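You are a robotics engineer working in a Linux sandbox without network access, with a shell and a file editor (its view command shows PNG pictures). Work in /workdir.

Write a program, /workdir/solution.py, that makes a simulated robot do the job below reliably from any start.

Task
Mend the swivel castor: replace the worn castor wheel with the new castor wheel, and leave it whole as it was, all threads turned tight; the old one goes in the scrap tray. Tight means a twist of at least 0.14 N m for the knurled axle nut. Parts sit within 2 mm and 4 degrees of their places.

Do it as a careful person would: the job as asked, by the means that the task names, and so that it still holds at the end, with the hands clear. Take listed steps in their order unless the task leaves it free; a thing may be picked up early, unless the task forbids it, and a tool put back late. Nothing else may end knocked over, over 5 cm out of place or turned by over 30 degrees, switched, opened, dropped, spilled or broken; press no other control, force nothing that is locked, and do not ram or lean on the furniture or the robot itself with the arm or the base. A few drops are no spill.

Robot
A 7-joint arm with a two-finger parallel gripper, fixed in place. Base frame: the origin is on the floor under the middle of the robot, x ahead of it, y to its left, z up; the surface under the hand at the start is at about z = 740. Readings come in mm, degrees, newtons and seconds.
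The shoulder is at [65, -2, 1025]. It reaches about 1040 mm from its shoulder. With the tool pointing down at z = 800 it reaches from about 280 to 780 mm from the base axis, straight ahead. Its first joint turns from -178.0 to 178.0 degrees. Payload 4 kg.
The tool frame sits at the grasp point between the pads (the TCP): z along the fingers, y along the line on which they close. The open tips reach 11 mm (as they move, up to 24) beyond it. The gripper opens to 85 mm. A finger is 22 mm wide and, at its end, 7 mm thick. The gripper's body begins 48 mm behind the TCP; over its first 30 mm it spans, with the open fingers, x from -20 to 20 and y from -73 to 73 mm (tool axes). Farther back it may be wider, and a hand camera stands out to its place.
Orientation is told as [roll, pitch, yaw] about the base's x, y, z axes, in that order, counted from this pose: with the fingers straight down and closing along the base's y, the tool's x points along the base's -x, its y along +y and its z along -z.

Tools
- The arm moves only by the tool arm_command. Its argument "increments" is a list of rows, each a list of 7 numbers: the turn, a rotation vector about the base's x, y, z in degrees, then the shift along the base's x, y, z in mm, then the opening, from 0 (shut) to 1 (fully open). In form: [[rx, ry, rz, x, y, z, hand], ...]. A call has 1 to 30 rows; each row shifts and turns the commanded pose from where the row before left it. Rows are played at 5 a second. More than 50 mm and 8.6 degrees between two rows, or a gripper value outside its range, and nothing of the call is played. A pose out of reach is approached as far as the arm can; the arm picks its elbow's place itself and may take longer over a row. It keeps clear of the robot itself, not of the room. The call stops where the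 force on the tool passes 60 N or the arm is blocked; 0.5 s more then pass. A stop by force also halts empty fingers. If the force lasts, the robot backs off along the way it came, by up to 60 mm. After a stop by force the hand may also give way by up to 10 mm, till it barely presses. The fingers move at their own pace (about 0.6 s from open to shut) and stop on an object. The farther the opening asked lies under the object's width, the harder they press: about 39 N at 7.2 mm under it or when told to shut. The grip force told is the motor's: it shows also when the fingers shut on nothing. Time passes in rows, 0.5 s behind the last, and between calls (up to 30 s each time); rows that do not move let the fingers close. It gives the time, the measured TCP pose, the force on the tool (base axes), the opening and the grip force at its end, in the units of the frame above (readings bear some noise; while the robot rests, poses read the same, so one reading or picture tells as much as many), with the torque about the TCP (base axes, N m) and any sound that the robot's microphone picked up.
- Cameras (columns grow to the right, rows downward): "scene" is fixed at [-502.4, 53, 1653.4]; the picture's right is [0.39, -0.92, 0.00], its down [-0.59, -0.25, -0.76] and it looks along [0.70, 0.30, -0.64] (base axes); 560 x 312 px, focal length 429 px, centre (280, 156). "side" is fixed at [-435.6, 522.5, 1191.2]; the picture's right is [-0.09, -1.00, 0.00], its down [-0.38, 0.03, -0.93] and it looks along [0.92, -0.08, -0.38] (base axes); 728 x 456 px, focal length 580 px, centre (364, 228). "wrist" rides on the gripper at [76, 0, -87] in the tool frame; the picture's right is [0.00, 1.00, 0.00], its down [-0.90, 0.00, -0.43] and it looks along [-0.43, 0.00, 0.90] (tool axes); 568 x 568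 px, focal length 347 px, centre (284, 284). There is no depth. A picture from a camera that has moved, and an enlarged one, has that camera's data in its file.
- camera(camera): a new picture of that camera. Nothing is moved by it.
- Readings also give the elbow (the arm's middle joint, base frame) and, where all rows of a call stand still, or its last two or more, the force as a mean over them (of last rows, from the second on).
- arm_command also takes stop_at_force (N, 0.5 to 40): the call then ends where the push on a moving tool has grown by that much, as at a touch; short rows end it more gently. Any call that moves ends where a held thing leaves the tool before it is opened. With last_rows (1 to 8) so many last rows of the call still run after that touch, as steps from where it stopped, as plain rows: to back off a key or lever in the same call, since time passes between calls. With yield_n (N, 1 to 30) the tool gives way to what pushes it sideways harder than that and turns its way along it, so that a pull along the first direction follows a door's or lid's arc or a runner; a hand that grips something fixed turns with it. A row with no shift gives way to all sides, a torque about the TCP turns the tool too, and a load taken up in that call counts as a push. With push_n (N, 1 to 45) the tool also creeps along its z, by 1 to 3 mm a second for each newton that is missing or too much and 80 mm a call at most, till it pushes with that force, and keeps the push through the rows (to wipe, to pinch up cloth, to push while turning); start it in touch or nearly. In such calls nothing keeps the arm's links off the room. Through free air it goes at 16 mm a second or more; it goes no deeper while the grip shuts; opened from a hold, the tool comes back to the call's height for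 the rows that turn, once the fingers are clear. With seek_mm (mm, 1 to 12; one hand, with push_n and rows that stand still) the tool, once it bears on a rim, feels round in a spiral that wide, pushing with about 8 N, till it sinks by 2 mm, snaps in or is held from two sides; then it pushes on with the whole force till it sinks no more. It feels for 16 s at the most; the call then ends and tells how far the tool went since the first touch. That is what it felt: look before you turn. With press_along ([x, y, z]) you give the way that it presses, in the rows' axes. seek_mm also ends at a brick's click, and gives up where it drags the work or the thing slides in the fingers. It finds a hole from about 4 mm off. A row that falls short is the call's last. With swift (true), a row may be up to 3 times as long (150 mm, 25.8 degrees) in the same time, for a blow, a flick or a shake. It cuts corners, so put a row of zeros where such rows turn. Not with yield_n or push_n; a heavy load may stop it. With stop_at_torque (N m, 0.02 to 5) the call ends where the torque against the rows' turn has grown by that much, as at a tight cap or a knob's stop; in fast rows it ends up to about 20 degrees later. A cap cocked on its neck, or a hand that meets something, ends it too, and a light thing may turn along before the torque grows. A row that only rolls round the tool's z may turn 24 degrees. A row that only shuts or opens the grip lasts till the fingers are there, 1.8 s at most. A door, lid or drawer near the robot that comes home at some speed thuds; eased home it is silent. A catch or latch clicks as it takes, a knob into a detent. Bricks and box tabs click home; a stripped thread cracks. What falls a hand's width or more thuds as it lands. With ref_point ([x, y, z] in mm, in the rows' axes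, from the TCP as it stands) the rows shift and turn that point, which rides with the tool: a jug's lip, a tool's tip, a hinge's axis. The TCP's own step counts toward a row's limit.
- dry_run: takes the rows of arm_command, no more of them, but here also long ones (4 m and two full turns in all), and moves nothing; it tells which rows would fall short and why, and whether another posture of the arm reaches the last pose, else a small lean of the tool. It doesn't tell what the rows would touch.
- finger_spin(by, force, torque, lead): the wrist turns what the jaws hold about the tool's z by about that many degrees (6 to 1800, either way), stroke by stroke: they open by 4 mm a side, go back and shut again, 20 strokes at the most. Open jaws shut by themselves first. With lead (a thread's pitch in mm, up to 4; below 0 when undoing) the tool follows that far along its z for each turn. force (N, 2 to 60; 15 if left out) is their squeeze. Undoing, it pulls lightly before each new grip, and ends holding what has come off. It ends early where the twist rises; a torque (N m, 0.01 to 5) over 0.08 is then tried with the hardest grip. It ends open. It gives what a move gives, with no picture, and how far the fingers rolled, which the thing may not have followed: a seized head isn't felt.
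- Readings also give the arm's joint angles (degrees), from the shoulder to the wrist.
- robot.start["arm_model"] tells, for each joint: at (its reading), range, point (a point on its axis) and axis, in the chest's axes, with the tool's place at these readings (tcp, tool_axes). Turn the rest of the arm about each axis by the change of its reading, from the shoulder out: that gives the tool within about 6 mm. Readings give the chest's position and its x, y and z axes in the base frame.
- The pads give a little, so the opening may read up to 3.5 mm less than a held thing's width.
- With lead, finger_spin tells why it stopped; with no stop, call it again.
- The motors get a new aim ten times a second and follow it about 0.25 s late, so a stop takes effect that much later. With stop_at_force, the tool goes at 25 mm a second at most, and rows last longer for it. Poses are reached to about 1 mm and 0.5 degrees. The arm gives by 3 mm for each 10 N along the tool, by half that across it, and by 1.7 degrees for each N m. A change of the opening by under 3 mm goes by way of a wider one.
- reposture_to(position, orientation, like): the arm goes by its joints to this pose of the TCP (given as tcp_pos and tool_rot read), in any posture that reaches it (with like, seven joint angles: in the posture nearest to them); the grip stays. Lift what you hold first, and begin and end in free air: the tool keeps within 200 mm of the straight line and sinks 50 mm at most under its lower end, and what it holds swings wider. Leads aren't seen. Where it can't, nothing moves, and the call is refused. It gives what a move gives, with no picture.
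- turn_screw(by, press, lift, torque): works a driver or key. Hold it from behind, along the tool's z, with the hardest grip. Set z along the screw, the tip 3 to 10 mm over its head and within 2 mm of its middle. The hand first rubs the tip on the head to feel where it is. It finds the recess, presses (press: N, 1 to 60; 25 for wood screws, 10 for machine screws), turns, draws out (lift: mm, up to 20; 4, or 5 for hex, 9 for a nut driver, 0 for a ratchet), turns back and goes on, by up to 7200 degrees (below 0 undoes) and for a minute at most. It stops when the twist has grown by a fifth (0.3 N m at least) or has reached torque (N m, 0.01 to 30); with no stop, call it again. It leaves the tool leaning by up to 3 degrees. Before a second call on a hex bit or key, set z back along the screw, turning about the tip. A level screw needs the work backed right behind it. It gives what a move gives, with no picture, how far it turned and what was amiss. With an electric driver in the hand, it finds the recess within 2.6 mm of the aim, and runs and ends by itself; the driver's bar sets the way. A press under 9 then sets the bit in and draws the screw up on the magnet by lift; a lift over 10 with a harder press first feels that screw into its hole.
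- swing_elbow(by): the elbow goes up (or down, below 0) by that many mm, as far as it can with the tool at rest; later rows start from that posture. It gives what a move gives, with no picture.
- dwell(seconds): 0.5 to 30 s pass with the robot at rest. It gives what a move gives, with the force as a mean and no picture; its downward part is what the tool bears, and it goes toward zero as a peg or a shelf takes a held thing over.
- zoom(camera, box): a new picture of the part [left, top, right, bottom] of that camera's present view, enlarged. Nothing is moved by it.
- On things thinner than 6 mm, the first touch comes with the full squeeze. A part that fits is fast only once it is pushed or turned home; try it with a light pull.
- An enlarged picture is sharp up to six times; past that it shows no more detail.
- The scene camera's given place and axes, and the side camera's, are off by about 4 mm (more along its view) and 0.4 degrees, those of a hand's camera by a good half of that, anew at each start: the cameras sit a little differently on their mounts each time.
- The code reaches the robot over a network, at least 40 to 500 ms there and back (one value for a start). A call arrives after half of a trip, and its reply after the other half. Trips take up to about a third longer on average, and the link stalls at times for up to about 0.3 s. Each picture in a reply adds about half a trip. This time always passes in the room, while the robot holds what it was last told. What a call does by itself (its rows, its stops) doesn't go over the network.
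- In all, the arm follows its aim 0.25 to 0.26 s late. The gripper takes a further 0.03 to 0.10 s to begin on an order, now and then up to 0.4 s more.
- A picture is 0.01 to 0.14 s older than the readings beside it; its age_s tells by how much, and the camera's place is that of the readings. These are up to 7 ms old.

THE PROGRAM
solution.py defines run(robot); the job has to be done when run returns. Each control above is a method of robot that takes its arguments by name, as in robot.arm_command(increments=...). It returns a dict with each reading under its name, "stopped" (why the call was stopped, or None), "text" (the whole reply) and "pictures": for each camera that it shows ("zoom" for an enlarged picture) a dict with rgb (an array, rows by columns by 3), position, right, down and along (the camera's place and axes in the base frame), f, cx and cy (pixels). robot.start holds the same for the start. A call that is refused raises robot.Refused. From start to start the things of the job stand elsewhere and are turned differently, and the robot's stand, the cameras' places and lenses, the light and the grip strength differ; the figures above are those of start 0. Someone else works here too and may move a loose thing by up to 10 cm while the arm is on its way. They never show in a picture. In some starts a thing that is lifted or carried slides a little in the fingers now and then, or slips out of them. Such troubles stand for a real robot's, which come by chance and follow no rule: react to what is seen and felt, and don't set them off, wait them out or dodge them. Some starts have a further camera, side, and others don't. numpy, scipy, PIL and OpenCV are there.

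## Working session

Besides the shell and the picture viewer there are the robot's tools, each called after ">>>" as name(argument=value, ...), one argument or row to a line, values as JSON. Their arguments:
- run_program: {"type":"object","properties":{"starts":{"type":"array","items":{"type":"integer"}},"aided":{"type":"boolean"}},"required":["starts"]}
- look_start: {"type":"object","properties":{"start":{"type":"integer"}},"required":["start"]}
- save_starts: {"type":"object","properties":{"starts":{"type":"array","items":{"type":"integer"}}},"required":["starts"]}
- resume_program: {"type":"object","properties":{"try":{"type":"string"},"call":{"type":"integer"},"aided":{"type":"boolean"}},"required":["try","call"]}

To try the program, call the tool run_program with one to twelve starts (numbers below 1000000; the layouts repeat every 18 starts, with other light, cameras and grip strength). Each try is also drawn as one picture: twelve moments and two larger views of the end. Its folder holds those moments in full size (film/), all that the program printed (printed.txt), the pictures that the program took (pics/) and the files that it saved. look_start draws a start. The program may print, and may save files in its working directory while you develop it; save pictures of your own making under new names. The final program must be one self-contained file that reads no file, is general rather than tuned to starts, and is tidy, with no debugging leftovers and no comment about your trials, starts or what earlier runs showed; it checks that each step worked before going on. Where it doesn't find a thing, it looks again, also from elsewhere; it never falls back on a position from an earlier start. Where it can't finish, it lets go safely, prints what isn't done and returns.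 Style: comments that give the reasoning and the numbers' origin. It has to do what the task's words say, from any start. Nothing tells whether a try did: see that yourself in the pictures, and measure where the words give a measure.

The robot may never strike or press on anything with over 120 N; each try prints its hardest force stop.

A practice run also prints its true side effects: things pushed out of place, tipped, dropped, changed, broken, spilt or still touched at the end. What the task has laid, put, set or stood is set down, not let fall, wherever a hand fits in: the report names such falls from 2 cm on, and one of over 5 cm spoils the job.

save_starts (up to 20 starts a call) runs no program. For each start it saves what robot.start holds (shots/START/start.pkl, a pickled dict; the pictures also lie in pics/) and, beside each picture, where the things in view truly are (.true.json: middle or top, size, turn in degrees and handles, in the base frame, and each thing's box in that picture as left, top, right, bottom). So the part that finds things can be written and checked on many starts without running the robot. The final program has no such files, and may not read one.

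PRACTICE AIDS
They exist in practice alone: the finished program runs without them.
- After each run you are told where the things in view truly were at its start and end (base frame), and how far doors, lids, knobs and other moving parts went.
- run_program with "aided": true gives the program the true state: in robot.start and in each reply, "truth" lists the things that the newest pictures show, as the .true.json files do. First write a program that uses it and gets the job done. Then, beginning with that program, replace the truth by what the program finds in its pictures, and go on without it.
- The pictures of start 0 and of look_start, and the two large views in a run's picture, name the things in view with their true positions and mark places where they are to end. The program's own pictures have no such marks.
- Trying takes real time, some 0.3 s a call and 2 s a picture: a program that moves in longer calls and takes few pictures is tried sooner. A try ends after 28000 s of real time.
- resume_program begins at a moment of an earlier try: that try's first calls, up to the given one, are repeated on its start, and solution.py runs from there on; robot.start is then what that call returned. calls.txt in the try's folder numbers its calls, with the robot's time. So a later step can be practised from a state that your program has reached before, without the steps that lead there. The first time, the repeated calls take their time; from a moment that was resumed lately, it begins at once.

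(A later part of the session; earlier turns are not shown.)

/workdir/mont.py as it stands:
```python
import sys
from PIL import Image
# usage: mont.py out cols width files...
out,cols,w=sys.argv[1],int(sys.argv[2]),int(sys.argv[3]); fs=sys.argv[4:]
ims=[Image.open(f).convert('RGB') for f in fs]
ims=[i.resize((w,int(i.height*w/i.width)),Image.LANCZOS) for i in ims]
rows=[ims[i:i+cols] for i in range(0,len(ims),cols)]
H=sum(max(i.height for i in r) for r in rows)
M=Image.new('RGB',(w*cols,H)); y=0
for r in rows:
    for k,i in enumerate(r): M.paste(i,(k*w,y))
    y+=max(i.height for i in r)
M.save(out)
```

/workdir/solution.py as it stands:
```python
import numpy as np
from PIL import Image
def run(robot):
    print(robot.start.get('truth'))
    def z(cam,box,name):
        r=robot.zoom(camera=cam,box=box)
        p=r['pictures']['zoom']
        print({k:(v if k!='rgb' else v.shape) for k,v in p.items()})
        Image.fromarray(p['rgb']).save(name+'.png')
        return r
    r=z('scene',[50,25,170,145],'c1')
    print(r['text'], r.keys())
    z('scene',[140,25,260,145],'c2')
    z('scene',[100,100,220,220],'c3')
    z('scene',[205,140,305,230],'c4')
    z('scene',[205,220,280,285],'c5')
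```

View /tmp/a.png

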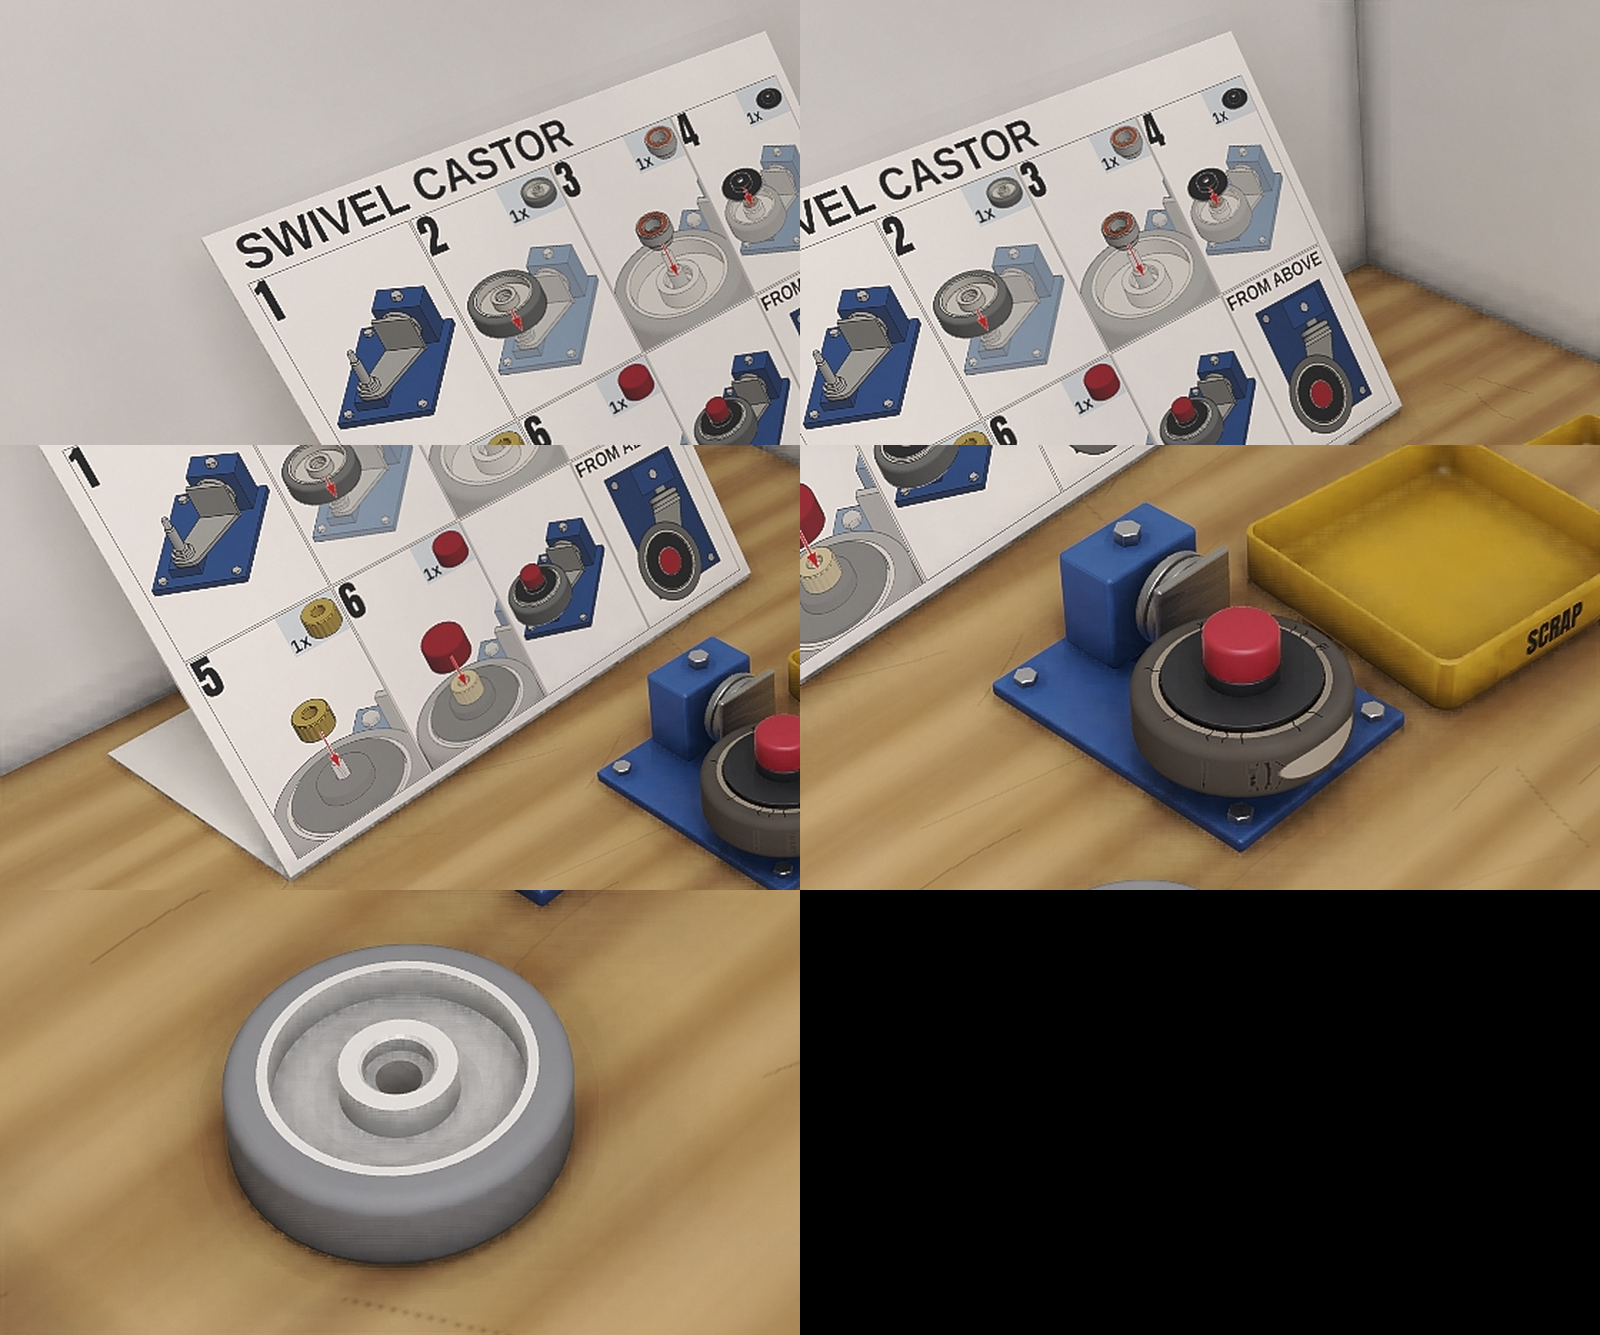

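```bash
cd /workdir; cat > xlib.py <<'E'
import numpy as np, math, json
from PIL import Image
from scipy.spatial.transform import Rotation as Rot
np.set_printoptions(precision=2, suppress=True)
def tip(w): return 11+math.sqrt(57.5**2-(w/2-5.5)**2)-44
class X:
    def __init__(s,robot,hand=None):
        s.r=robot; s.last=robot.start
        if 'tcp_pos' not in s.last: s.last=robot.dwell(seconds=0.5)
        s.hand=s.last['gripper_width']/85 if hand is None else hand
        s.hand=min(1,max(0,s.hand))
        s.cams={k:v for k,v in robot.start.get('pictures',{}).items()}
        s.T={}
        s.note(robot.start)
    def note(s,r):
        for t in r.get('truth') or []: s.T[t['name']]=t
        for k,v in r.get('pictures',{}).items(): s.cams[k]=v
    def log(s,tag,r,full=False):
        s.note(r)
        if 'tcp_pos' in r: s.last=r
        extra=[l for l in r['text'].split('\n') if l.split(':')[0] not in ('clock','tcp_pos','tool_rot','contact_force','torque','gripper_width','finger_force','joint angles','elbow','chest position','chest axes')]
        print(tag,r.get('clock'),r.get('tcp_pos'),r.get('tool_rot'),'F',r.get('contact_force'),'T',r.get('torque'),'w',r.get('gripper_width'),r.get('finger_force'),'STOP' if r['stopped'] else '',r['stopped'] or '',extra or '', list(r.get('pictures',{})) or '')
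        return r
    @property
    def p(s): return np.array(s.last['tcp_pos'],float)
    @property
    def R(s): return Rot.from_euler('xyz',s.last['tool_rot'],degrees=True)
    def go(s,p,rot=None,w=None,step=40,tag='go',hold=0,**k):
        if w is not None: s.hand=w/85
        d=np.array(p,float)-s.p
        rv=np.zeros(3) if rot is None else (Rot.from_euler('xyz',rot,degrees=True)*s.R.inv()).as_rotvec(degrees=True)
        n=max(1,math.ceil(np.linalg.norm(d)/step),math.ceil(np.linalg.norm(rv)/8))
        rows=[[*map(float,rv/n),*map(float,d/n),s.hand]]*n+[[0]*6+[s.hand]]*hold
        return s.log(tag,s.r.arm_command(increments=rows,**k))
    def by(s,d,n=1,rv=(0,0,0),w=None,tag='by',hold=0,**k):
        if w is not None: s.hand=w/85
        rows=[[*[float(v)/n for v in rv],*[float(v)/n for v in d],s.hand]]*n+[[0]*6+[s.hand]]*hold
        return s.log(tag,s.r.arm_command(increments=rows,**k))
    def grip(s,w,n=2):
        return s.by((0,0,0),n,w=w,tag='grip')
    def pic(s,cam,name=None):
        r=s.r.camera(camera=cam); s.note(r)
        if name: Image.fromarray(r['pictures'][cam]['rgb']).save(name+'.png')
        return r['pictures'][cam]
    def zoom(s,cam,P,rad,name=None):
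        if cam=='wrist':
            R=s.R.as_matrix()@np.diag([-1,1,-1.])
            c=dict(position=s.p+R@[76,0,-87],right=R@[0,1,0],down=R@[-.903,0,-.429],along=R@[-.429,0,.903],f=347,cx=284,cy=284); H=W=568
        else:
            if cam not in s.cams: s.pic(cam)
            c=s.cams[cam]; H,W=c['rgb'].shape[:2]
        d=np.array(P)-c['position']; z=d@c['along']
        u=c['cx']+c['f']*(d@c['right'])/z; v=c['cy']+c['f']*(d@c['down'])/z; h=c['f']*rad/z
        r=s.r.zoom(camera=cam,box=[int(max(0,u-h)),int(max(0,v-h)),int(min(W,u+h)),int(min(H,v+h))]); s.note(r)
        if name: Image.fromarray(r['pictures']['zoom']['rgb']).save(name+'.png')
        return r['pictures']['zoom']
    def truth(s):
        for n,t in s.T.items():
            if 'box' not in n and 'scrap' not in n: print('   ',n,{k:v for k,v in t.items() if k not in('name','box')})
E
cat > e1.py <<'E'
def run(robot):
    x=X(robot)
    c=np.array(x.T['hub cap']['centre']); cx,cy=c[:2]
    x.go([cx,cy,900],[0,0,0],w=60)
    x.go([cx,cy,900],[0,0,0])
    x.by([0,0,0])
    x.pic('wrist','w1')
    x.zoom('side',[cx,cy,800],50,'s1')
    x.go([cx,cy,834],[0,0,0],w=50,step=20)
    x.grip(0,4)
    x.zoom('side',[cx,cy,810],50,'s2')
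    x.pic('wrist','w2')
    for i in range(8): x.by([0,0,1.5],hold=2)
    x.by([0,0,50],3)
    x.zoom('side',[cx,cy,830],60,'s3')
    x.pic('wrist','w3')
    x.truth()
    x.go([cx-130,cy-70,890])
    x.go([cx-130,cy-70,780])
    x.by([0,0,-25],10,stop_at_force=4)
    x.grip(50,3)
    x.go([cx-130,cy-70,890])
    x.go([cx,cy,880],w=85)
    x.pic('wrist','w4')
    x.zoom('wrist',[cx,cy,815],30,'w5')
    x.zoom('side',[cx,cy,810],40,'s4')
    x.pic('scene')
    x.truth()
E
cat xlib.py e1.py > solution.py
```

```text
(no output)
```

>>> run_program(
  starts=[4],
  aided=true,
)

```text
start 4: the program ran to its end; ended at 31 s after 30 calls; force stops 0; side effects: none; picture: runs/003_start4/film.png
truly, at the start (base frame, mm): new castor wheel middle [476.0, 232.0, 754.0], turned -83.0 degrees; thread guard middle [580.0, 50.0, 803.0], turned -90.0 degrees; hub cap middle [580.0, 50.0, 817.0], turned -90.0 degrees; worn castor wheel middle [580.0, 50.0, 783.0], turned -90.0 degrees; castor scrap top [561.0, -136.0, 744.0], turned -94.0 degrees; purple gift box middle [580.0, 405.0, 757.0], turned -90.0 degrees; scrap tray middle [561.0, -136.0, 756.0], turned -94.0 degrees
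truly, at the end (base frame, mm): new castor wheel middle [476.0, 232.0, 754.0], turned -83.0 degrees; thread guard middle [580.0, 50.0, 803.0], turned -90.0 degrees; knurled axle nut middle [580.0, 50.0, 814.0], turned -90.0 degrees; hub cap middle [454.0, -19.0, 749.0], turned -90.0 degrees; worn castor wheel middle [580.0, 50.0, 783.0], turned -90.0 degrees; castor scrap top [561.0, -136.0, 744.0], turned -94.0 degrees; scrap tray middle [561.0, -136.0, 756.0], turned -94.0 degrees; castor leaflet middle [864.0, 106.0, 873.0], turned -89.0 degrees; purple gift box middle [580.0, 405.0, 757.0], turned -90.0 degrees
ze': [101.0, 101.0, 28.0], 'yaw': -90.0, 'tilt': 0, 'foot_top_z': [769.0, 797.0]}
    castor leaflet {'centre': [864.0, 106.0, 873.0], 'size': [420.0, 193.0, 265.0], 'yaw': -89.0, 'tilt': 0, 'foot_top_z': [740.0, 1005.0]}
    knurled axle nut {'centre': [580.0, 50.0, 814.0], 'size': [23.0, 23.0, 12.0], 'yaw': -90.0, 'tilt': 0, 'foot_top_z': [808.0, 820.0]}
go 22.1 [448.0, -21.4, 890.0] [-0.1, 0.0, 0.0] F [0.1, 1.3, 0.0] T [0.0, -0.02, 0.02] w 33.8 38.4   ["joints allow a turn about the tool's z of: [360.0, -60.0]"] 
go 23.3 [452.6, -20.8, 781.0] [-0.1, 0.0, 0.0] F [0.4, 0.1, -0.8] T [0.0, -0.02, 0.03] w 33.8 39.0   ["joints allow a turn about the tool's z of: [360.0, -60.0]"] 
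by 25.6 [452.9, -19.1, 764.5] [-0.1, 0.0, 0.0] F [0.8, 0.0, 0.7] T [-0.02, 0.01, -0.03] w 33.8 39.0 STOP stopped in row 9: the force on the tool changed by as much as was asked; the commanded pose now lies on the row's line, as far along as the tool got ["joints allow a turn about the tool's z of: [360.0, -60.0]", "stopped in row 9: the force on the tool changed by as much as was asked; the commanded pose now lies on the row's line, as far along as the tool got"] 
grip 27.1 [452.3, -19.6, 764.5] [-0.1, 0.0, 0.0] F [0.2, 0.1, 0.1] T [-0.01, -0.01, 0.02] w 50.1 0.0   ['mean force: [0.1, -0.3, 0.02]', "joints allow a turn about the tool's z of: [360.0, -60.0]"] 
go 28.5 [449.9, -19.2, 890.1] [-0.1, -0.1, 0.0] F [0.1, -0.5, -0.2] T [0.04, 0.02, 0.03] w 50.1 0.0   ["joints allow a turn about the tool's z of: [360.0, -60.0]"] 
go 30.0 [579.5, 49.2, 879.9] [-0.1, 0.2, 0.0] F [0.1, 0.3, -0.5] T [0.01, 0.0, -0.01] w 84.9 0.1   ["joints allow a turn about the tool's z of: [360.0, -40.0]"] 
    new castor wheel {'centre': [476.0, 232.0, 754.0], 'size': [101.0, 101.0, 28.0], 'yaw': -83.0, 'tilt': 0, 'foot_top_z': [740.0, 768.0]}
    thread guard {'centre': [580.0, 50.0, 803.0], 'size': [72.0, 72.0, 10.0], 'yaw': -90.0, 'tilt': 0, 'foot_top_z': [798.0, 808.0]}
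    hub cap {'centre': [454.0, -19.0, 749.0], 'size': [34.0, 34.0, 18.0], 'yaw': -90.0, 'tilt': 0, 'foot_top_z': [740.0, 757.0]}
    worn castor wheel {'centre': [580.0, 50.0, 783.0], 'size': [101.0, 101.0, 28.0], 'yaw': -90.0, 'tilt': 0, 'foot_top_z': [769.0, 797.0]}
    castor leaflet {'centre': [864.0, 106.0, 873.0], 'size': [420.0, 193.0, 265.0], 'yaw': -89.0, 'tilt': 0, 'foot_top_z': [740.0, 1005.0]}
    knurled axle nut {'centre': [580.0, 50.0, 814.0], 'size': [23.0, 23.0, 12.0], 'yaw': -90.0, 'tilt': 0, 'foot_top_z': [808.0, 820.0]}
```

```bash
cd /workdir; head -16 runs/003_start4/printed.txt | cut -c1-230; cd runs/003_start4; python3 ../../mont.py /tmp/a.png 4 450 w1.png w2.png w4.png w5.png s?.png
```

```text
go 2.0 [579.8, 48.6, 900.7] [0.0, 0.1, 0.0] F [0.3, 0.4, 0.3] T [-0.02, 0.01, -0.01] w 60.5 0.1   ["joints allow a turn about the tool's z of: [360.0, -40.0]"] 
go 2.8 [581.1, 50.1, 900.0] [0.0, 0.0, 0.0] F [0.0, 0.7, 0.0] T [-0.04, 0.0, 0.01] w 60.5 0.1   ["joints allow a turn about the tool's z of: [360.0, -40.0]"] 
by 3.6 [581.0, 50.1, 900.3] [0.0, 0.0, 0.0] F [0.4, -1.1, 0.4] T [0.03, -0.04, -0.01] w 60.5 0.1   ['mean force: [-0.01, 0.03, 0.11]', "joints allow a turn about the tool's z of: [360.0, -40.0]"] 
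go 5.8 [579.1, 51.3, 831.4] [0.0, 0.1, 0.1] F [0.5, -0.7, -0.2] T [0.0, -0.01, 0.02] w 50.4 0.1   ["joints allow a turn about the tool's z of: [360.0, -40.0]"] 
grip 7.7 [579.1, 50.5, 832.6] [-0.1, 0.1, 0.0] F [-2.8, -2.1, 0.1] T [-0.01, 0.05, 0.0] w 33.8 38.8   ['mean force: [-1.59, -1.34, 0.54]', "joints allow a turn about the tool's z of: [360.0, -40.0]"] 
by 9.8 [579.1, 50.5, 832.6] [-0.1, 0.1, 0.0] F [-1.8, -2.0, -1.1] T [-0.01, -0.02, -0.01] w 33.8 39.2   ['mean force: [-1.91, -1.69, -1.71]', "joints allow a turn about the tool's z of: [360.0, -40.0]"] 
by 11.0 [579.6, 50.5, 835.5] [-0.1, 0.0, 0.0] F [-1.2, -1.0, 0.8] T [0.0, 0.0, 0.01] w 33.8 39.0   ['mean force: [-1.26, -0.92, -0.01]', "joints allow a turn about the tool's z of: [360.0, -40.0]", 'heard: pop'] 
by 12.2 [579.7, 50.4, 837.5] [-0.1, 0.0, 0.0] F [0.0, 0.3, -0.6] T [0.01, 0.02, 0.01] w 33.8 38.5   ['mean force: [-0.28, -0.2, 0.01]', "joints allow a turn about the tool's z of: [360.0, -40.0]"] 
by 13.5 [579.4, 50.5, 838.5] [-0.1, 0.0, 0.0] F [0.3, 0.4, -0.9] T [0.0, 0.01, 0.03] w 33.8 38.6   ['mean force: [-0.12, 0.02, 0.09]', "joints allow a turn about the tool's z of: [360.0, -40.0]"] 
by 14.7 [579.6, 50.4, 840.4] [-0.1, 0.0, 0.0] F [0.8, -1.0, -0.2] T [-0.03, 0.01, 0.05] w 33.8 38.4   ['mean force: [-0.11, 0.2, 0.03]', "joints allow a turn about the tool's z of: [360.0, -40.0]"] 
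by 15.9 [580.0, 51.4, 842.4] [-0.1, 0.0, 0.0] F [0.7, 0.9, 0.1] T [-0.01, -0.03, 0.02] w 33.8 39.1   ['mean force: [-0.11, -0.04, 0.0]', "joints allow a turn about the tool's z of: [360.0, -40.0]"] 
by 17.2 [580.0, 51.3, 842.2] [-0.1, 0.0, 0.0] F [-0.1, -0.9, -0.6] T [-0.01, -0.02, -0.01] w 33.8 38.9   ['mean force: [0.26, -0.18, -0.26]', "joints allow a turn about the tool's z of: [360.0, -40.0]"] 
by 18.5 [579.6, 51.6, 843.9] [-0.1, 0.0, 0.0] F [-0.4, 0.0, 0.0] T [0.04, 0.04, 0.01] w 33.8 38.6   ['mean force: [0.08, -0.24, 0.04]', "joints allow a turn about the tool's z of: [360.0, -40.0]"] 
by 19.7 [579.7, 52.2, 894.1] [-0.1, 0.0, 0.0] F [1.6, 0.6, -1.1] T [0.02, -0.03, 0.0] w 33.8 39.0   ["joints allow a turn about the tool's z of: [360.0, -40.0]"] 
    new castor wheel {'centre': [476.0, 232.0, 754.0], 'size': [101.0, 101.0, 28.0], 'yaw': -83.0, 'tilt': 0, 'foot_top_z': [740.0, 768.0]}
    thread guard {'centre': [580.0, 50.0, 803.0], 'size': [72.0, 72.0, 10.0], 'yaw': -90.0, 'tilt': 0, 'foot_top_z': [798.0, 808.0]}
```

View /tmp/a.png

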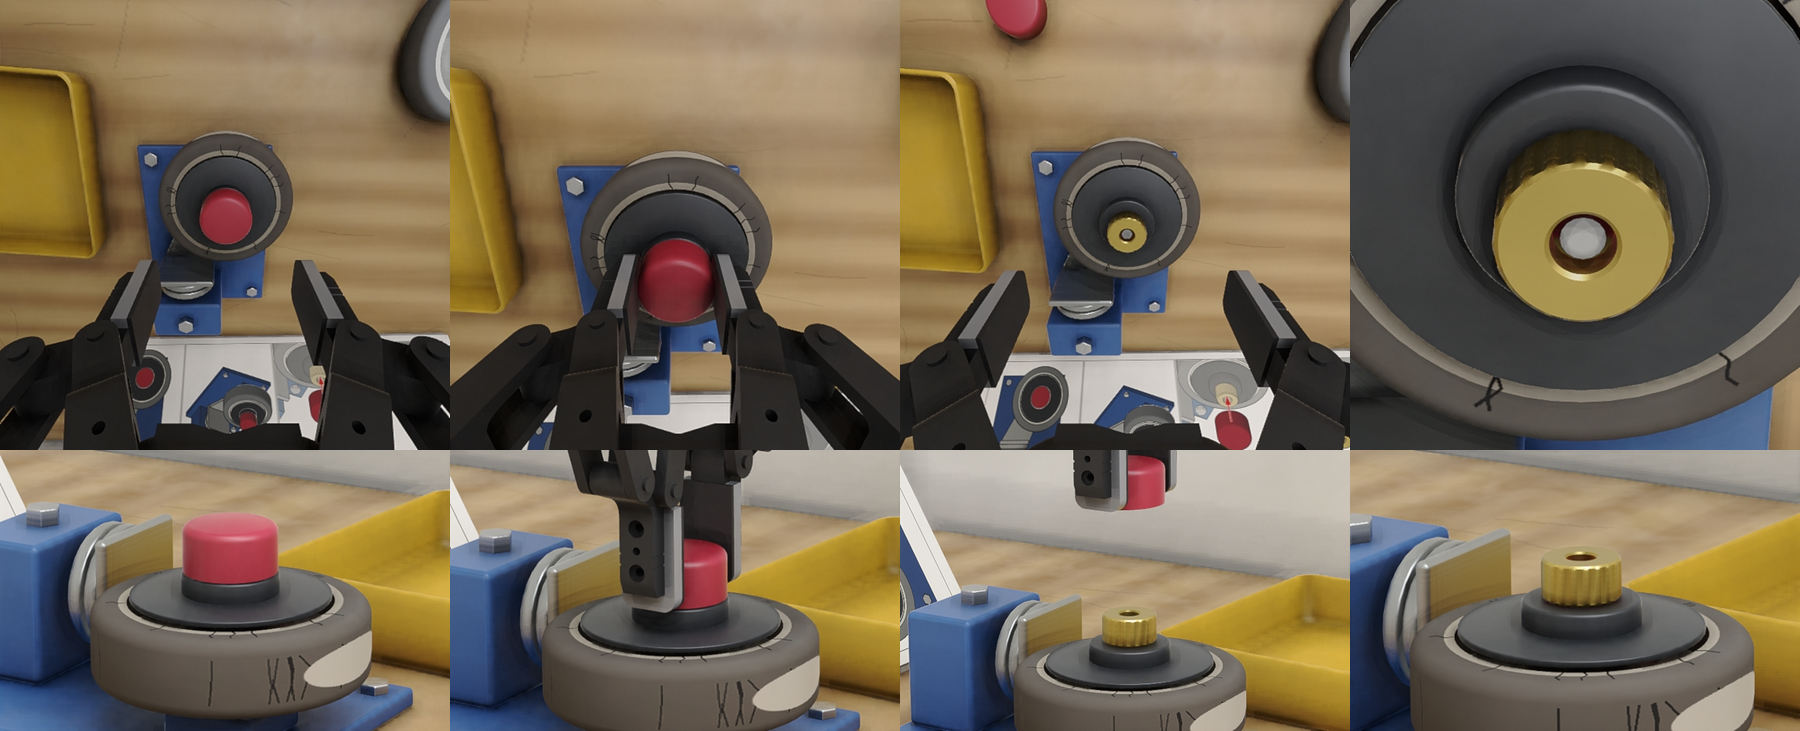

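```bash
cd /workdir; python3 - <<'E'
s=open('xlib.py').read()
s=s.replace("not in ('clock',","not in (\"joints allow a turn about the tool's z of\",'clock',")
s=s.replace("'STOP' if r['stopped'] else '',r['stopped'] or '',","'STOP' if r['stopped'] else '','j',[round(a) for a in r.get('joint angles',[])],")
open('xlib.py','w').write(s)
E
cat > e2.py <<'E'
def run(robot):
    x=X(robot)
    cx,cy=580,50
    x.go([cx,cy,880],[0,0,-90],w=40,hold=2)
    x.go([cx,cy,834],[0,0,-90],step=20,hold=2)
    x.grip(0,4)
    x.zoom('side',[cx,cy,810],40,'s1')
    for i in range(6):
        r=x.log('spin',robot.finger_spin(by=-360,force=30,lead=-1.25,torque=0.5))
        x.zoom('side',[cx,cy,810],40,f's2{i}')
        print(x.T['knurled axle nut'])
        if r['finger_force']>5 and r['gripper_width']<25: break
    print(r['text'])
E
cat xlib.py e2.py > solution.py
```

```text
(no output)
```

>>> resume_program(
  try="003_start4",
  call=30,
  aided=true,
)

```text
start 4: the program ran to its end; ended at 280 s after 17 calls; force stops 0; side effects: none; picture: runs/004_start4/film.png
truly, at the start (base frame, mm): new castor wheel middle [476.0, 232.0, 754.0], turned -83.0 degrees; thread guard middle [580.0, 50.0, 803.0], turned -90.0 degrees; hub cap middle [580.0, 50.0, 817.0], turned -90.0 degrees; worn castor wheel middle [580.0, 50.0, 783.0], turned -90.0 degrees; castor scrap top [561.0, -136.0, 744.0], turned -94.0 degrees; purple gift box middle [580.0, 405.0, 757.0], turned -90.0 degrees; scrap tray middle [561.0, -136.0, 756.0], turned -94.0 degrees
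truly, at the end (base frame, mm): new castor wheel middle [476.0, 232.0, 754.0], turned -83.0 degrees; thread guard middle [580.0, 50.0, 803.0], turned -90.0 degrees; knurled axle nut middle [580.0, 50.0, 822.0], turned -106.0 degrees; hub cap middle [454.0, -19.0, 749.0], turned -90.0 degrees; worn castor wheel middle [580.0, 50.0, 783.0], turned -90.0 degrees; castor scrap top [561.0, -136.0, 744.0], turned -94.0 degrees; scrap tray middle [561.0, -136.0, 756.0], turned -94.0 degrees; castor leaflet middle [864.0, 106.0, 873.0], turned -89.0 degrees; purple gift box middle [580.0, 405.0, 757.0], turned -90.0 degrees
-0.04] w 34.6 0.0  j [-8, 44, -24, 86, 20, 54, 68] ['mean force: [-0.01, 0.03, -0.04]', 'fingers rolled: -360.0', 'strokes: 4'] 
{'name': 'knurled axle nut', 'centre': [580.0, 50.0, 815.0], 'size': [23.0, 23.0, 12.0], 'yaw': -106.0, 'tilt': 0, 'foot_top_z': [809.0, 821.0]}
spin 118.9 [580.1, 50.0, 836.7] [-0.4, -0.3, -90.1] F [-0.5, -0.3, 0.7] T [-0.01, -0.01, 0.04] w 34.6 0.0  j [-8, 44, -23, 86, 20, 54, 69] ['mean force: [0.15, -0.08, 0.27]', 'fingers rolled: -360.0', 'strokes: 4'] 
{'name': 'knurled axle nut', 'centre': [580.0, 50.0, 817.0], 'size': [23.0, 23.0, 12.0], 'yaw': -106.0, 'tilt': 0, 'foot_top_z': [811.0, 823.0]}
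spin 159.0 [580.0, 50.6, 837.8] [-0.4, -0.4, -90.0] F [0.7, -0.5, 0.6] T [-0.03, -0.02, 0.0] w 34.6 0.0  j [-8, 44, -22, 86, 20, 54, 69] ['mean force: [-0.03, 0.08, -0.13]', 'fingers rolled: -360.0', 'strokes: 4'] 
{'name': 'knurled axle nut', 'centre': [580.0, 50.0, 818.0], 'size': [23.0, 23.0, 12.0], 'yaw': -106.0, 'tilt': 0, 'foot_top_z': [812.0, 824.0]}
spin 199.2 [580.1, 50.4, 839.3] [-0.5, -0.6, -90.0] F [0.3, 0.4, -0.8] T [0.0, 0.01, 0.03] w 34.6 0.1  j [-7, 44, -22, 86, 19, 55, 69] ['mean force: [-0.09, 0.01, 0.09]', 'fingers rolled: -360.0', 'strokes: 4'] 
{'name': 'knurled axle nut', 'centre': [580.0, 50.0, 819.0], 'size': [23.0, 23.0, 12.0], 'yaw': -106.0, 'tilt': 0, 'foot_top_z': [813.0, 825.0]}
spin 239.6 [580.2, 50.4, 840.5] [-0.3, -0.9, -90.3] F [-0.3, 0.5, 0.1] T [-0.03, 0.0, 0.03] w 34.6 0.1  j [-7, 43, -22, 86, 19, 55, 69] ['mean force: [-0.18, 0.06, 0.27]', 'fingers rolled: -360.0', 'strokes: 4'] 
{'name': 'knurled axle nut', 'centre': [580.0, 50.0, 820.0], 'size': [23.0, 23.0, 12.0], 'yaw': -106.0, 'tilt': 0, 'foot_top_z': [814.0, 826.0]}
spin 280.1 [580.1, 50.1, 841.8] [-0.1, -1.0, -90.2] F [-0.1, -0.6, 0.5] T [-0.02, -0.01, -0.04] w 34.6 0.1  j [-7, 43, -22, 86, 19, 55, 69] ['mean force: [0.11, -0.02, 0.04]', 'fingers rolled: -360.0', 'strokes: 4'] 
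{'name': 'knurled axle nut', 'centre': [580.0, 50.0, 822.0], 'size': [23.0, 23.0, 12.0], 'yaw': -106.0, 'tilt': 0, 'foot_top_z': [816.0, 828.0]}
clock: 280.1
tcp_pos: [580.1, 50.1, 841.8]
tool_rot: [-0.1, -1.0, -90.2]
contact_force: [-0.1, -0.6, 0.5]
mean force: [0.11, -0.02, 0.04]
torque: [-0.02, -0.01, -0.04]
gripper_width: 34.6
finger_force: 0.1
joint angles: [-6.8, 43.1, -21.7, 86.3, 19.2, 54.6, 68.9]
elbow: [345.0, -40.5, 1332.5]
chest position: [0.0, -0.0, 1024.6]
chest axes: [[1.0, 0.0, 0.0], [0.0, 1.0, 0.0], [0.0, 0.0, 1.0]]
fingers rolled: -360.0
strokes: 4
```

```bash
cd /workdir; head -4 runs/004_start4/printed.txt | cut -c1-300; tail -2 runs/004_start4/calls.txt
cat > e3.py <<'E'
def run(robot):
    x=X(robot)
    cx,cy=580,50
    for i in range(6):
        r=x.log('spin',robot.finger_spin(by=-360,force=30,lead=-1.25))
        x.zoom('side',[cx,cy,815],40,f's2{i}')
        print(x.T['knurled axle nut'])
        if r['finger_force']>5 and r['gripper_width']<25: break
    x.hand=0
    x.by([0,0,5],2,hold=2,stop_at_force=10)
    x.by([0,0,40],3)
    x.zoom('side',[cx,cy,830],50,'s3')
    x.pic('wrist','w3')
    x.zoom('wrist',[cx,cy,840],50,'w3z')
    x.go([cx-130,cy+0,890],[0,0,-90])
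    x.go([cx-130,cy+0,775])
    x.by([0,0,-25],20,stop_at_force=4)
    x.grip(40,3)
    x.go([cx-130,cy,890])
    x.go([cx,cy,870],w=60)
    x.zoom('wrist',[cx,cy,810],30,'w5')
    x.zoom('side',[cx,cy,810],30,'s4')
    x.go([cx,cy,826],[0,0,-90],w=50,step=20,hold=2)
    x.grip(0,4)
    for i in range(3): x.by([0,0,2],hold=2)
    x.by([0,0,50],5)
    x.zoom('side',[cx,cy,830],55,'s5')
    x.pic('wrist','w6')
    x.truth()
    x.go([cx-130,cy+80,890],[0,0,-90])
    x.go([cx-130,cy+80,780])
    x.by([0,0,-25],20,stop_at_force=4)
    x.grip(50,3)
    x.go([cx-130,cy+80,890])
    x.go([cx,cy,860],w=60)
    x.zoom('wrist',[cx,cy,805],30,'w7')
    x.zoom('side',[cx,cy,805],30,'s6')
    x.pic('wrist','w8')
    x.pic('scene')
    x.truth()
E
cat xlib.py e3.py > solution.py
```

```text
go 34.8 [581.1, 49.8, 880.9] [0.3, -0.1, -90.1] F [-1.1, 0.0, 0.2] T [0.0, 0.02, -0.04] w 40.1 0.0  j [-10, 41, -26, 84, 20, 60, 69] ['mean force: [0.17, -0.24, 0.06]'] 
go 36.5 [579.7, 50.9, 833.8] [-0.2, 0.3, -90.0] F [-0.3, 0.2, 0.2] T [0.0, 0.0, -0.01] w 40.1 0.1  j [-9, 44, -25, 87, 21, 54, 68] ['mean force: [0.09, -0.11, -0.03]'] 
grip 38.2 [579.8, 50.7, 833.8] [-0.2, 0.3, -90.0] F [-0.4, 0.5, 0.0] T [-0.01, 0.0, 0.03] w 22.7 38.4  j [-9, 44, -25, 87, 21, 54, 68] ['mean force: [0.1, 0.0, 0.02]'] 
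spin 78.6 [580.0, 49.5, 834.8] [-0.4, -0.3, -90.1] F [0.7, 0.0, -0.6] T [0.0, -0.01, -0.04] w 34.6 0.0  j [-8, 44, -24, 86, 20, 54, 68] ['mean force: [-0.01, 0.03, -0.04]', 'fingers rolled: -360.0', 'strokes: 4'] 
46 280.1 s finger_spin
47 280.2 s zoom
```

>>> resume_program(
  try="004_start4",
  call=46,
  aided=true,
)

```text
start 4: the program ran to its end; ended at 328 s after 34 calls; force stops 0; side effects: none; picture: runs/005_start4/film.png
truly, at the start (base frame, mm): new castor wheel middle [476.0, 232.0, 754.0], turned -83.0 degrees; thread guard middle [580.0, 50.0, 803.0], turned -90.0 degrees; hub cap middle [580.0, 50.0, 817.0], turned -90.0 degrees; worn castor wheel middle [580.0, 50.0, 783.0], turned -90.0 degrees; castor scrap top [561.0, -136.0, 744.0], turned -94.0 degrees; purple gift box middle [580.0, 405.0, 757.0], turned -90.0 degrees; scrap tray middle [561.0, -136.0, 756.0], turned -94.0 degrees
truly, at the end (base frame, mm): new castor wheel middle [476.0, 232.0, 754.0], turned -83.0 degrees; wheel bearing middle [580.0, 50.0, 798.0], turned -90.0 degrees; thread guard middle [451.0, 131.0, 745.0], turned -90.0 degrees; knurled axle nut middle [449.0, 50.0, 746.0], turned -105.0 degrees; hub cap middle [454.0, -19.0, 749.0], turned -90.0 degrees; worn castor wheel middle [580.0, 50.0, 783.0], turned -90.0 degrees; castor scrap top [561.0, -136.0, 744.0], turned -94.0 degrees; scrap tray middle [561.0, -136.0, 756.0], turned -94.0 degrees; castor leaflet middle [864.0, 106.0, 873.0], turned -89.0 degrees; purple gift box middle [580.0, 405.0, 757.0], turned -90.0 degrees
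 {'centre': [454.0, -19.0, 749.0], 'size': [34.0, 34.0, 18.0], 'yaw': -90.0, 'tilt': 0, 'foot_top_z': [740.0, 757.0]}
    worn castor wheel {'centre': [580.0, 50.0, 783.0], 'size': [101.0, 101.0, 28.0], 'yaw': -90.0, 'tilt': 0, 'foot_top_z': [769.0, 797.0]}
    castor leaflet {'centre': [864.0, 106.0, 873.0], 'size': [420.0, 193.0, 265.0], 'yaw': -89.0, 'tilt': 0, 'foot_top_z': [740.0, 1005.0]}
    wheel bearing {'centre': [580.0, 50.0, 798.0], 'size': [26.0, 26.0, 13.0], 'yaw': -90.0, 'tilt': 0, 'foot_top_z': [792.0, 805.0]}
go 316.8 [450.3, 129.2, 890.2] [0.1, 0.0, -89.9] F [0.3, 0.3, -1.1] T [0.0, 0.02, -0.01] w 34.8 39.2  j [-1, 27, -27, 106, 16, 50, 57]  
go 318.0 [451.4, 131.4, 778.4] [0.0, 0.0, -89.9] F [-0.4, 0.0, 0.5] T [0.02, 0.03, -0.01] w 34.8 38.7  j [4, 39, -20, 112, 24, 33, 50]  
by 320.8 [450.7, 131.1, 768.8] [0.0, 0.0, -89.9] F [0.1, -0.1, 0.2] T [0.01, -0.02, 0.0] w 34.8 38.8 STOP j [5, 40, -19, 112, 24, 31, 49] ["stopped in row 11: the force on the tool changed by as much as was asked; the commanded pose now lies on the row's line, as far along as the tool got"] 
grip 322.3 [450.7, 131.2, 768.8] [0.0, 0.0, -89.9] F [-0.7, 0.3, 0.0] T [-0.01, -0.02, 0.01] w 50.2 0.1  j [5, 40, -19, 112, 24, 31, 49] ['mean force: [0.16, -0.08, 0.12]'] 
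go 323.9 [450.8, 129.4, 890.1] [0.1, 0.0, -89.9] F [0.3, 0.2, -0.3] T [0.0, -0.02, -0.01] w 50.2 0.0  j [-2, 28, -27, 106, 16, 50, 56]  
go 326.1 [578.5, 50.2, 860.2] [0.1, 0.0, -89.9] F [0.4, -0.6, 0.3] T [0.03, -0.02, 0.05] w 60.1 0.0  j [-9, 42, -24, 86, 19, 56, 70]  
    new castor wheel {'centre': [476.0, 232.0, 754.0], 'size': [101.0, 101.0, 28.0], 'yaw': -83.0, 'tilt': 0, 'foot_top_z': [740.0, 768.0]}
    thread guard {'centre': [451.0, 131.0, 745.0], 'size': [72.0, 72.0, 10.0], 'yaw': -90.0, 'tilt': 0, 'foot_top_z': [740.0, 750.0]}
    knurled axle nut {'centre': [449.0, 50.0, 746.0], 'size': [23.0, 23.0, 12.0], 'yaw': -105.0, 'tilt': 0, 'foot_top_z': [740.0, 752.0]}
    hub cap {'centre': [454.0, -19.0, 749.0], 'size': [34.0, 34.0, 18.0], 'yaw': -90.0, 'tilt': 0, 'foot_top_z': [740.0, 757.0]}
    worn castor wheel {'centre': [580.0, 50.0, 783.0], 'size': [101.0, 101.0, 28.0], 'yaw': -90.0, 'tilt': 0, 'foot_top_z': [769.0, 797.0]}
    castor leaflet {'centre': [864.0, 106.0, 873.0], 'size': [420.0, 193.0, 265.0], 'yaw': -89.0, 'tilt': 0, 'foot_top_z': [740.0, 1005.0]}
    wheel bearing {'centre': [580.0, 50.0, 798.0], 'size': [26.0, 26.0, 13.0], 'yaw': -90.0, 'tilt': 0, 'foot_top_z': [792.0, 805.0]}
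```

```bash
cd /workdir; head -17 runs/005_start4/printed.txt | cut -c1-400; cd runs/005_start4; python3 ../../mont.py /tmp/a.png 4 450 w3z.png w5.png w6.png w7.png s3.png s4.png s5.png s6.png; tail -1 calls.txt
```

```text
spin 288.6 [579.9, 51.0, 847.0] [-0.8, 0.5, 19.9] F [0.1, 0.4, -1.4] T [0.02, 0.0, 0.0] w 22.1 39.2 STOP j [-20, 51, -49, 85, 42, 64, 162] ['fingers rolled: -110.0', 'strokes: 2', 'stopped: it has come off its thread and is still held'] 
{'name': 'knurled axle nut', 'centre': [580.0, 50.0, 827.0], 'size': [23.0, 23.0, 12.0], 'yaw': 4.0, 'tilt': 1, 'foot_top_z': [821.0, 833.0]}
by 290.7 [580.3, 51.0, 852.9] [-0.9, 0.4, 19.9] F [-0.2, 0.2, -0.1] T [0.0, 0.01, -0.01] w 22.1 39.0  j [-20, 50, -49, 85, 41, 64, 163] ['mean force: [-0.01, -0.17, -0.07]'] 
by 291.9 [580.1, 51.1, 892.8] [-0.9, 0.5, 19.9] F [0.5, -0.1, -0.7] T [0.0, 0.0, 0.03] w 22.1 38.5  j [-21, 47, -51, 82, 39, 69, 165]  
go 296.5 [450.8, 49.7, 889.8] [0.1, -0.1, -89.8] F [-0.8, 0.7, -0.2] T [-0.02, 0.03, 0.0] w 22.1 38.8  j [-12, 26, -27, 109, 15, 49, 68]  
go 297.8 [450.4, 48.8, 776.2] [0.1, -0.1, -89.8] F [-0.4, 1.1, -0.6] T [-0.01, 0.03, 0.0] w 22.1 38.8  j [-6, 38, -19, 116, 24, 30, 60]  
by 300.5 [449.4, 49.5, 766.3] [0.1, -0.1, -89.8] F [0.2, 0.9, 1.1] T [-0.02, 0.02, 0.0] w 22.1 39.0 STOP j [-6, 39, -18, 116, 25, 28, 60] ["stopped in row 10: the force on the tool changed by as much as was asked; the commanded pose now lies on the row's line, as far along as the tool got"] 
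grip 301.9 [449.4, 49.5, 766.3] [0.0, -0.1, -89.8] F [0.0, 0.3, 0.5] T [0.01, 0.02, -0.01] w 40.3 0.1  j [-6, 39, -18, 116, 25, 28, 60] ['mean force: [0.03, -0.12, 0.08]'] 
go 303.4 [450.4, 50.2, 891.0] [0.2, -0.1, -89.8] F [-0.3, 0.0, 0.3] T [0.0, 0.01, 0.03] w 40.3 0.1  j [-13, 25, -28, 109, 16, 49, 68]  
go 305.0 [580.0, 49.6, 869.2] [0.0, -0.1, -89.8] F [1.0, -1.0, 0.0] T [-0.01, 0.04, 0.0] w 60.2 0.0  j [-9, 41, -24, 85, 19, 58, 70]  
go 307.5 [579.6, 50.2, 825.9] [0.0, -0.1, -90.3] F [-0.6, 0.5, 0.4] T [-0.01, -0.04, -0.02] w 50.6 0.1  j [-8, 44, -23, 88, 20, 52, 68] ['mean force: [0.08, 0.08, -0.44]'] 
grip 309.1 [579.7, 50.1, 826.2] [0.0, -0.1, -90.3] F [-0.3, 0.1, 1.2] T [0.03, 0.02, -0.02] w 34.8 38.9  j [-8, 44, -23, 88, 20, 52, 68] ['mean force: [0.17, 0.05, 0.18]'] 
by 310.4 [580.1, 49.2, 828.2] [0.1, -0.1, -90.3] F [1.1, 1.0, 0.2] T [0.0, 0.01, 0.0] w 34.8 39.0  j [-8, 44, -23, 87, 20, 52, 68] ['mean force: [-0.11, -0.52, 0.1]'] 
by 311.6 [580.1, 49.3, 830.4] [0.0, -0.1, -90.3] F [0.4, 0.2, 0.1] T [-0.01, 0.01, 0.01] w 34.8 38.8  j [-8, 44, -23, 87, 20, 53, 68] ['mean force: [-0.02, 0.17, -0.16]'] 
by 312.9 [580.0, 49.6, 832.3] [0.1, -0.1, -90.3] F [0.2, -0.4, 0.4] T [0.03, -0.01, 0.0] w 34.8 38.6  j [-8, 44, -23, 87, 20, 53, 68] ['mean force: [-0.25, -0.17, 0.18]'] 
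by 314.5 [578.7, 49.1, 882.5] [0.1, -0.1, -90.3] F [0.4, 0.6, 0.0] T [0.0, 0.01, -0.05] w 34.8 38.9  j [-9, 40, -24, 84, 18, 60, 70]  
    new castor wheel {'centre': [476.0, 232.0, 754.0], 'size': [101.0, 101.0, 28.0], 'yaw': -83.0, 'tilt': 0, 'foot_top_z': [740.0, 768.0]}
80 327.4 s camera
```

View /tmp/a.png

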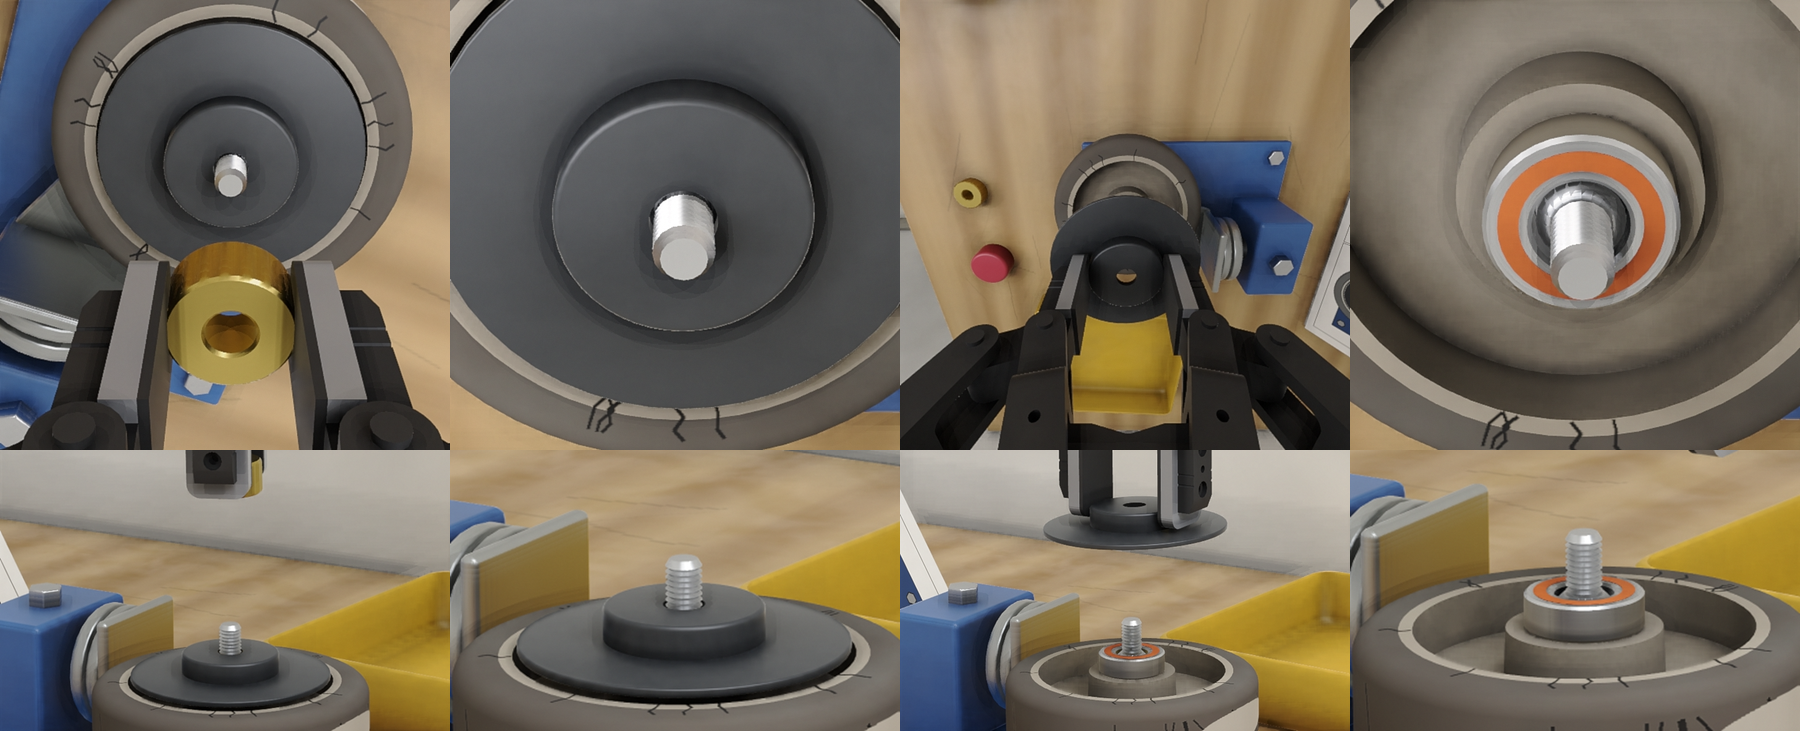

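```bash
cd /workdir; cat > e4.py <<'E'
def run(robot):
    x=X(robot)
    cx,cy=580,50
    x.go([cx,cy,822.5],[0,0,-90],w=42,step=20,hold=2)
    x.grip(0,4)
    for i in range(5): x.by([0,0,2],hold=2)
    x.by([0,0,50],5)
    x.zoom('side',[cx,cy,830],55,'s1')
    x.zoom('wrist',x.p-[0,0,22],25,'w1')
    x.go([cx,cy+130,890],[0,0,-90])
    x.go([cx,cy+130,782])
    x.by([0,0,-25],20,stop_at_force=4)
    x.grip(42,3)
    x.go([cx,cy+130,890])
    x.go([cx,cy,860],w=52)
    x.zoom('wrist',[cx,cy,800],30,'w2')
    x.zoom('side',[cx,cy,805],30,'s2')
    x.go([cx,cy,825],[0,0,-90],w=50,step=20,hold=2)
    x.by([0,0,-25],20,stop_at_force=4)
    x.by([0,0,1.5],hold=2)
    x.grip(0,4)
    for i in range(5): x.by([0,0,2],hold=2)
    x.by([0,0,60],6,hold=4)
    x.zoom('side',[cx,cy,810],60,'s3')
    x.pic('wrist','w3')
    x.go([561,-136,890],[0,0,-90])
    x.go([561,-136,800],[0,0,-90])
    x.by([0,0,-25],20,stop_at_force=4)
    x.grip(50,3)
    x.go([561,-136,890],[0,0,-90])
    x.go([cx,cy,860],w=52)
    x.zoom('wrist',[cx,cy,795],30,'w4')
    x.zoom('side',[cx,cy,790],35,'s4')
    x.go([476,232,890],[0,0,-90])
    x.go([476,232,820],[0,0,-90])
    x.zoom('wrist',[476,232,768],25,'w5')
    x.zoom('side',[476,232,760],55,'s5')
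    x.pic('scene')
    x.truth()
E
cat xlib.py e4.py > solution.py
```

```text
(no output)
```

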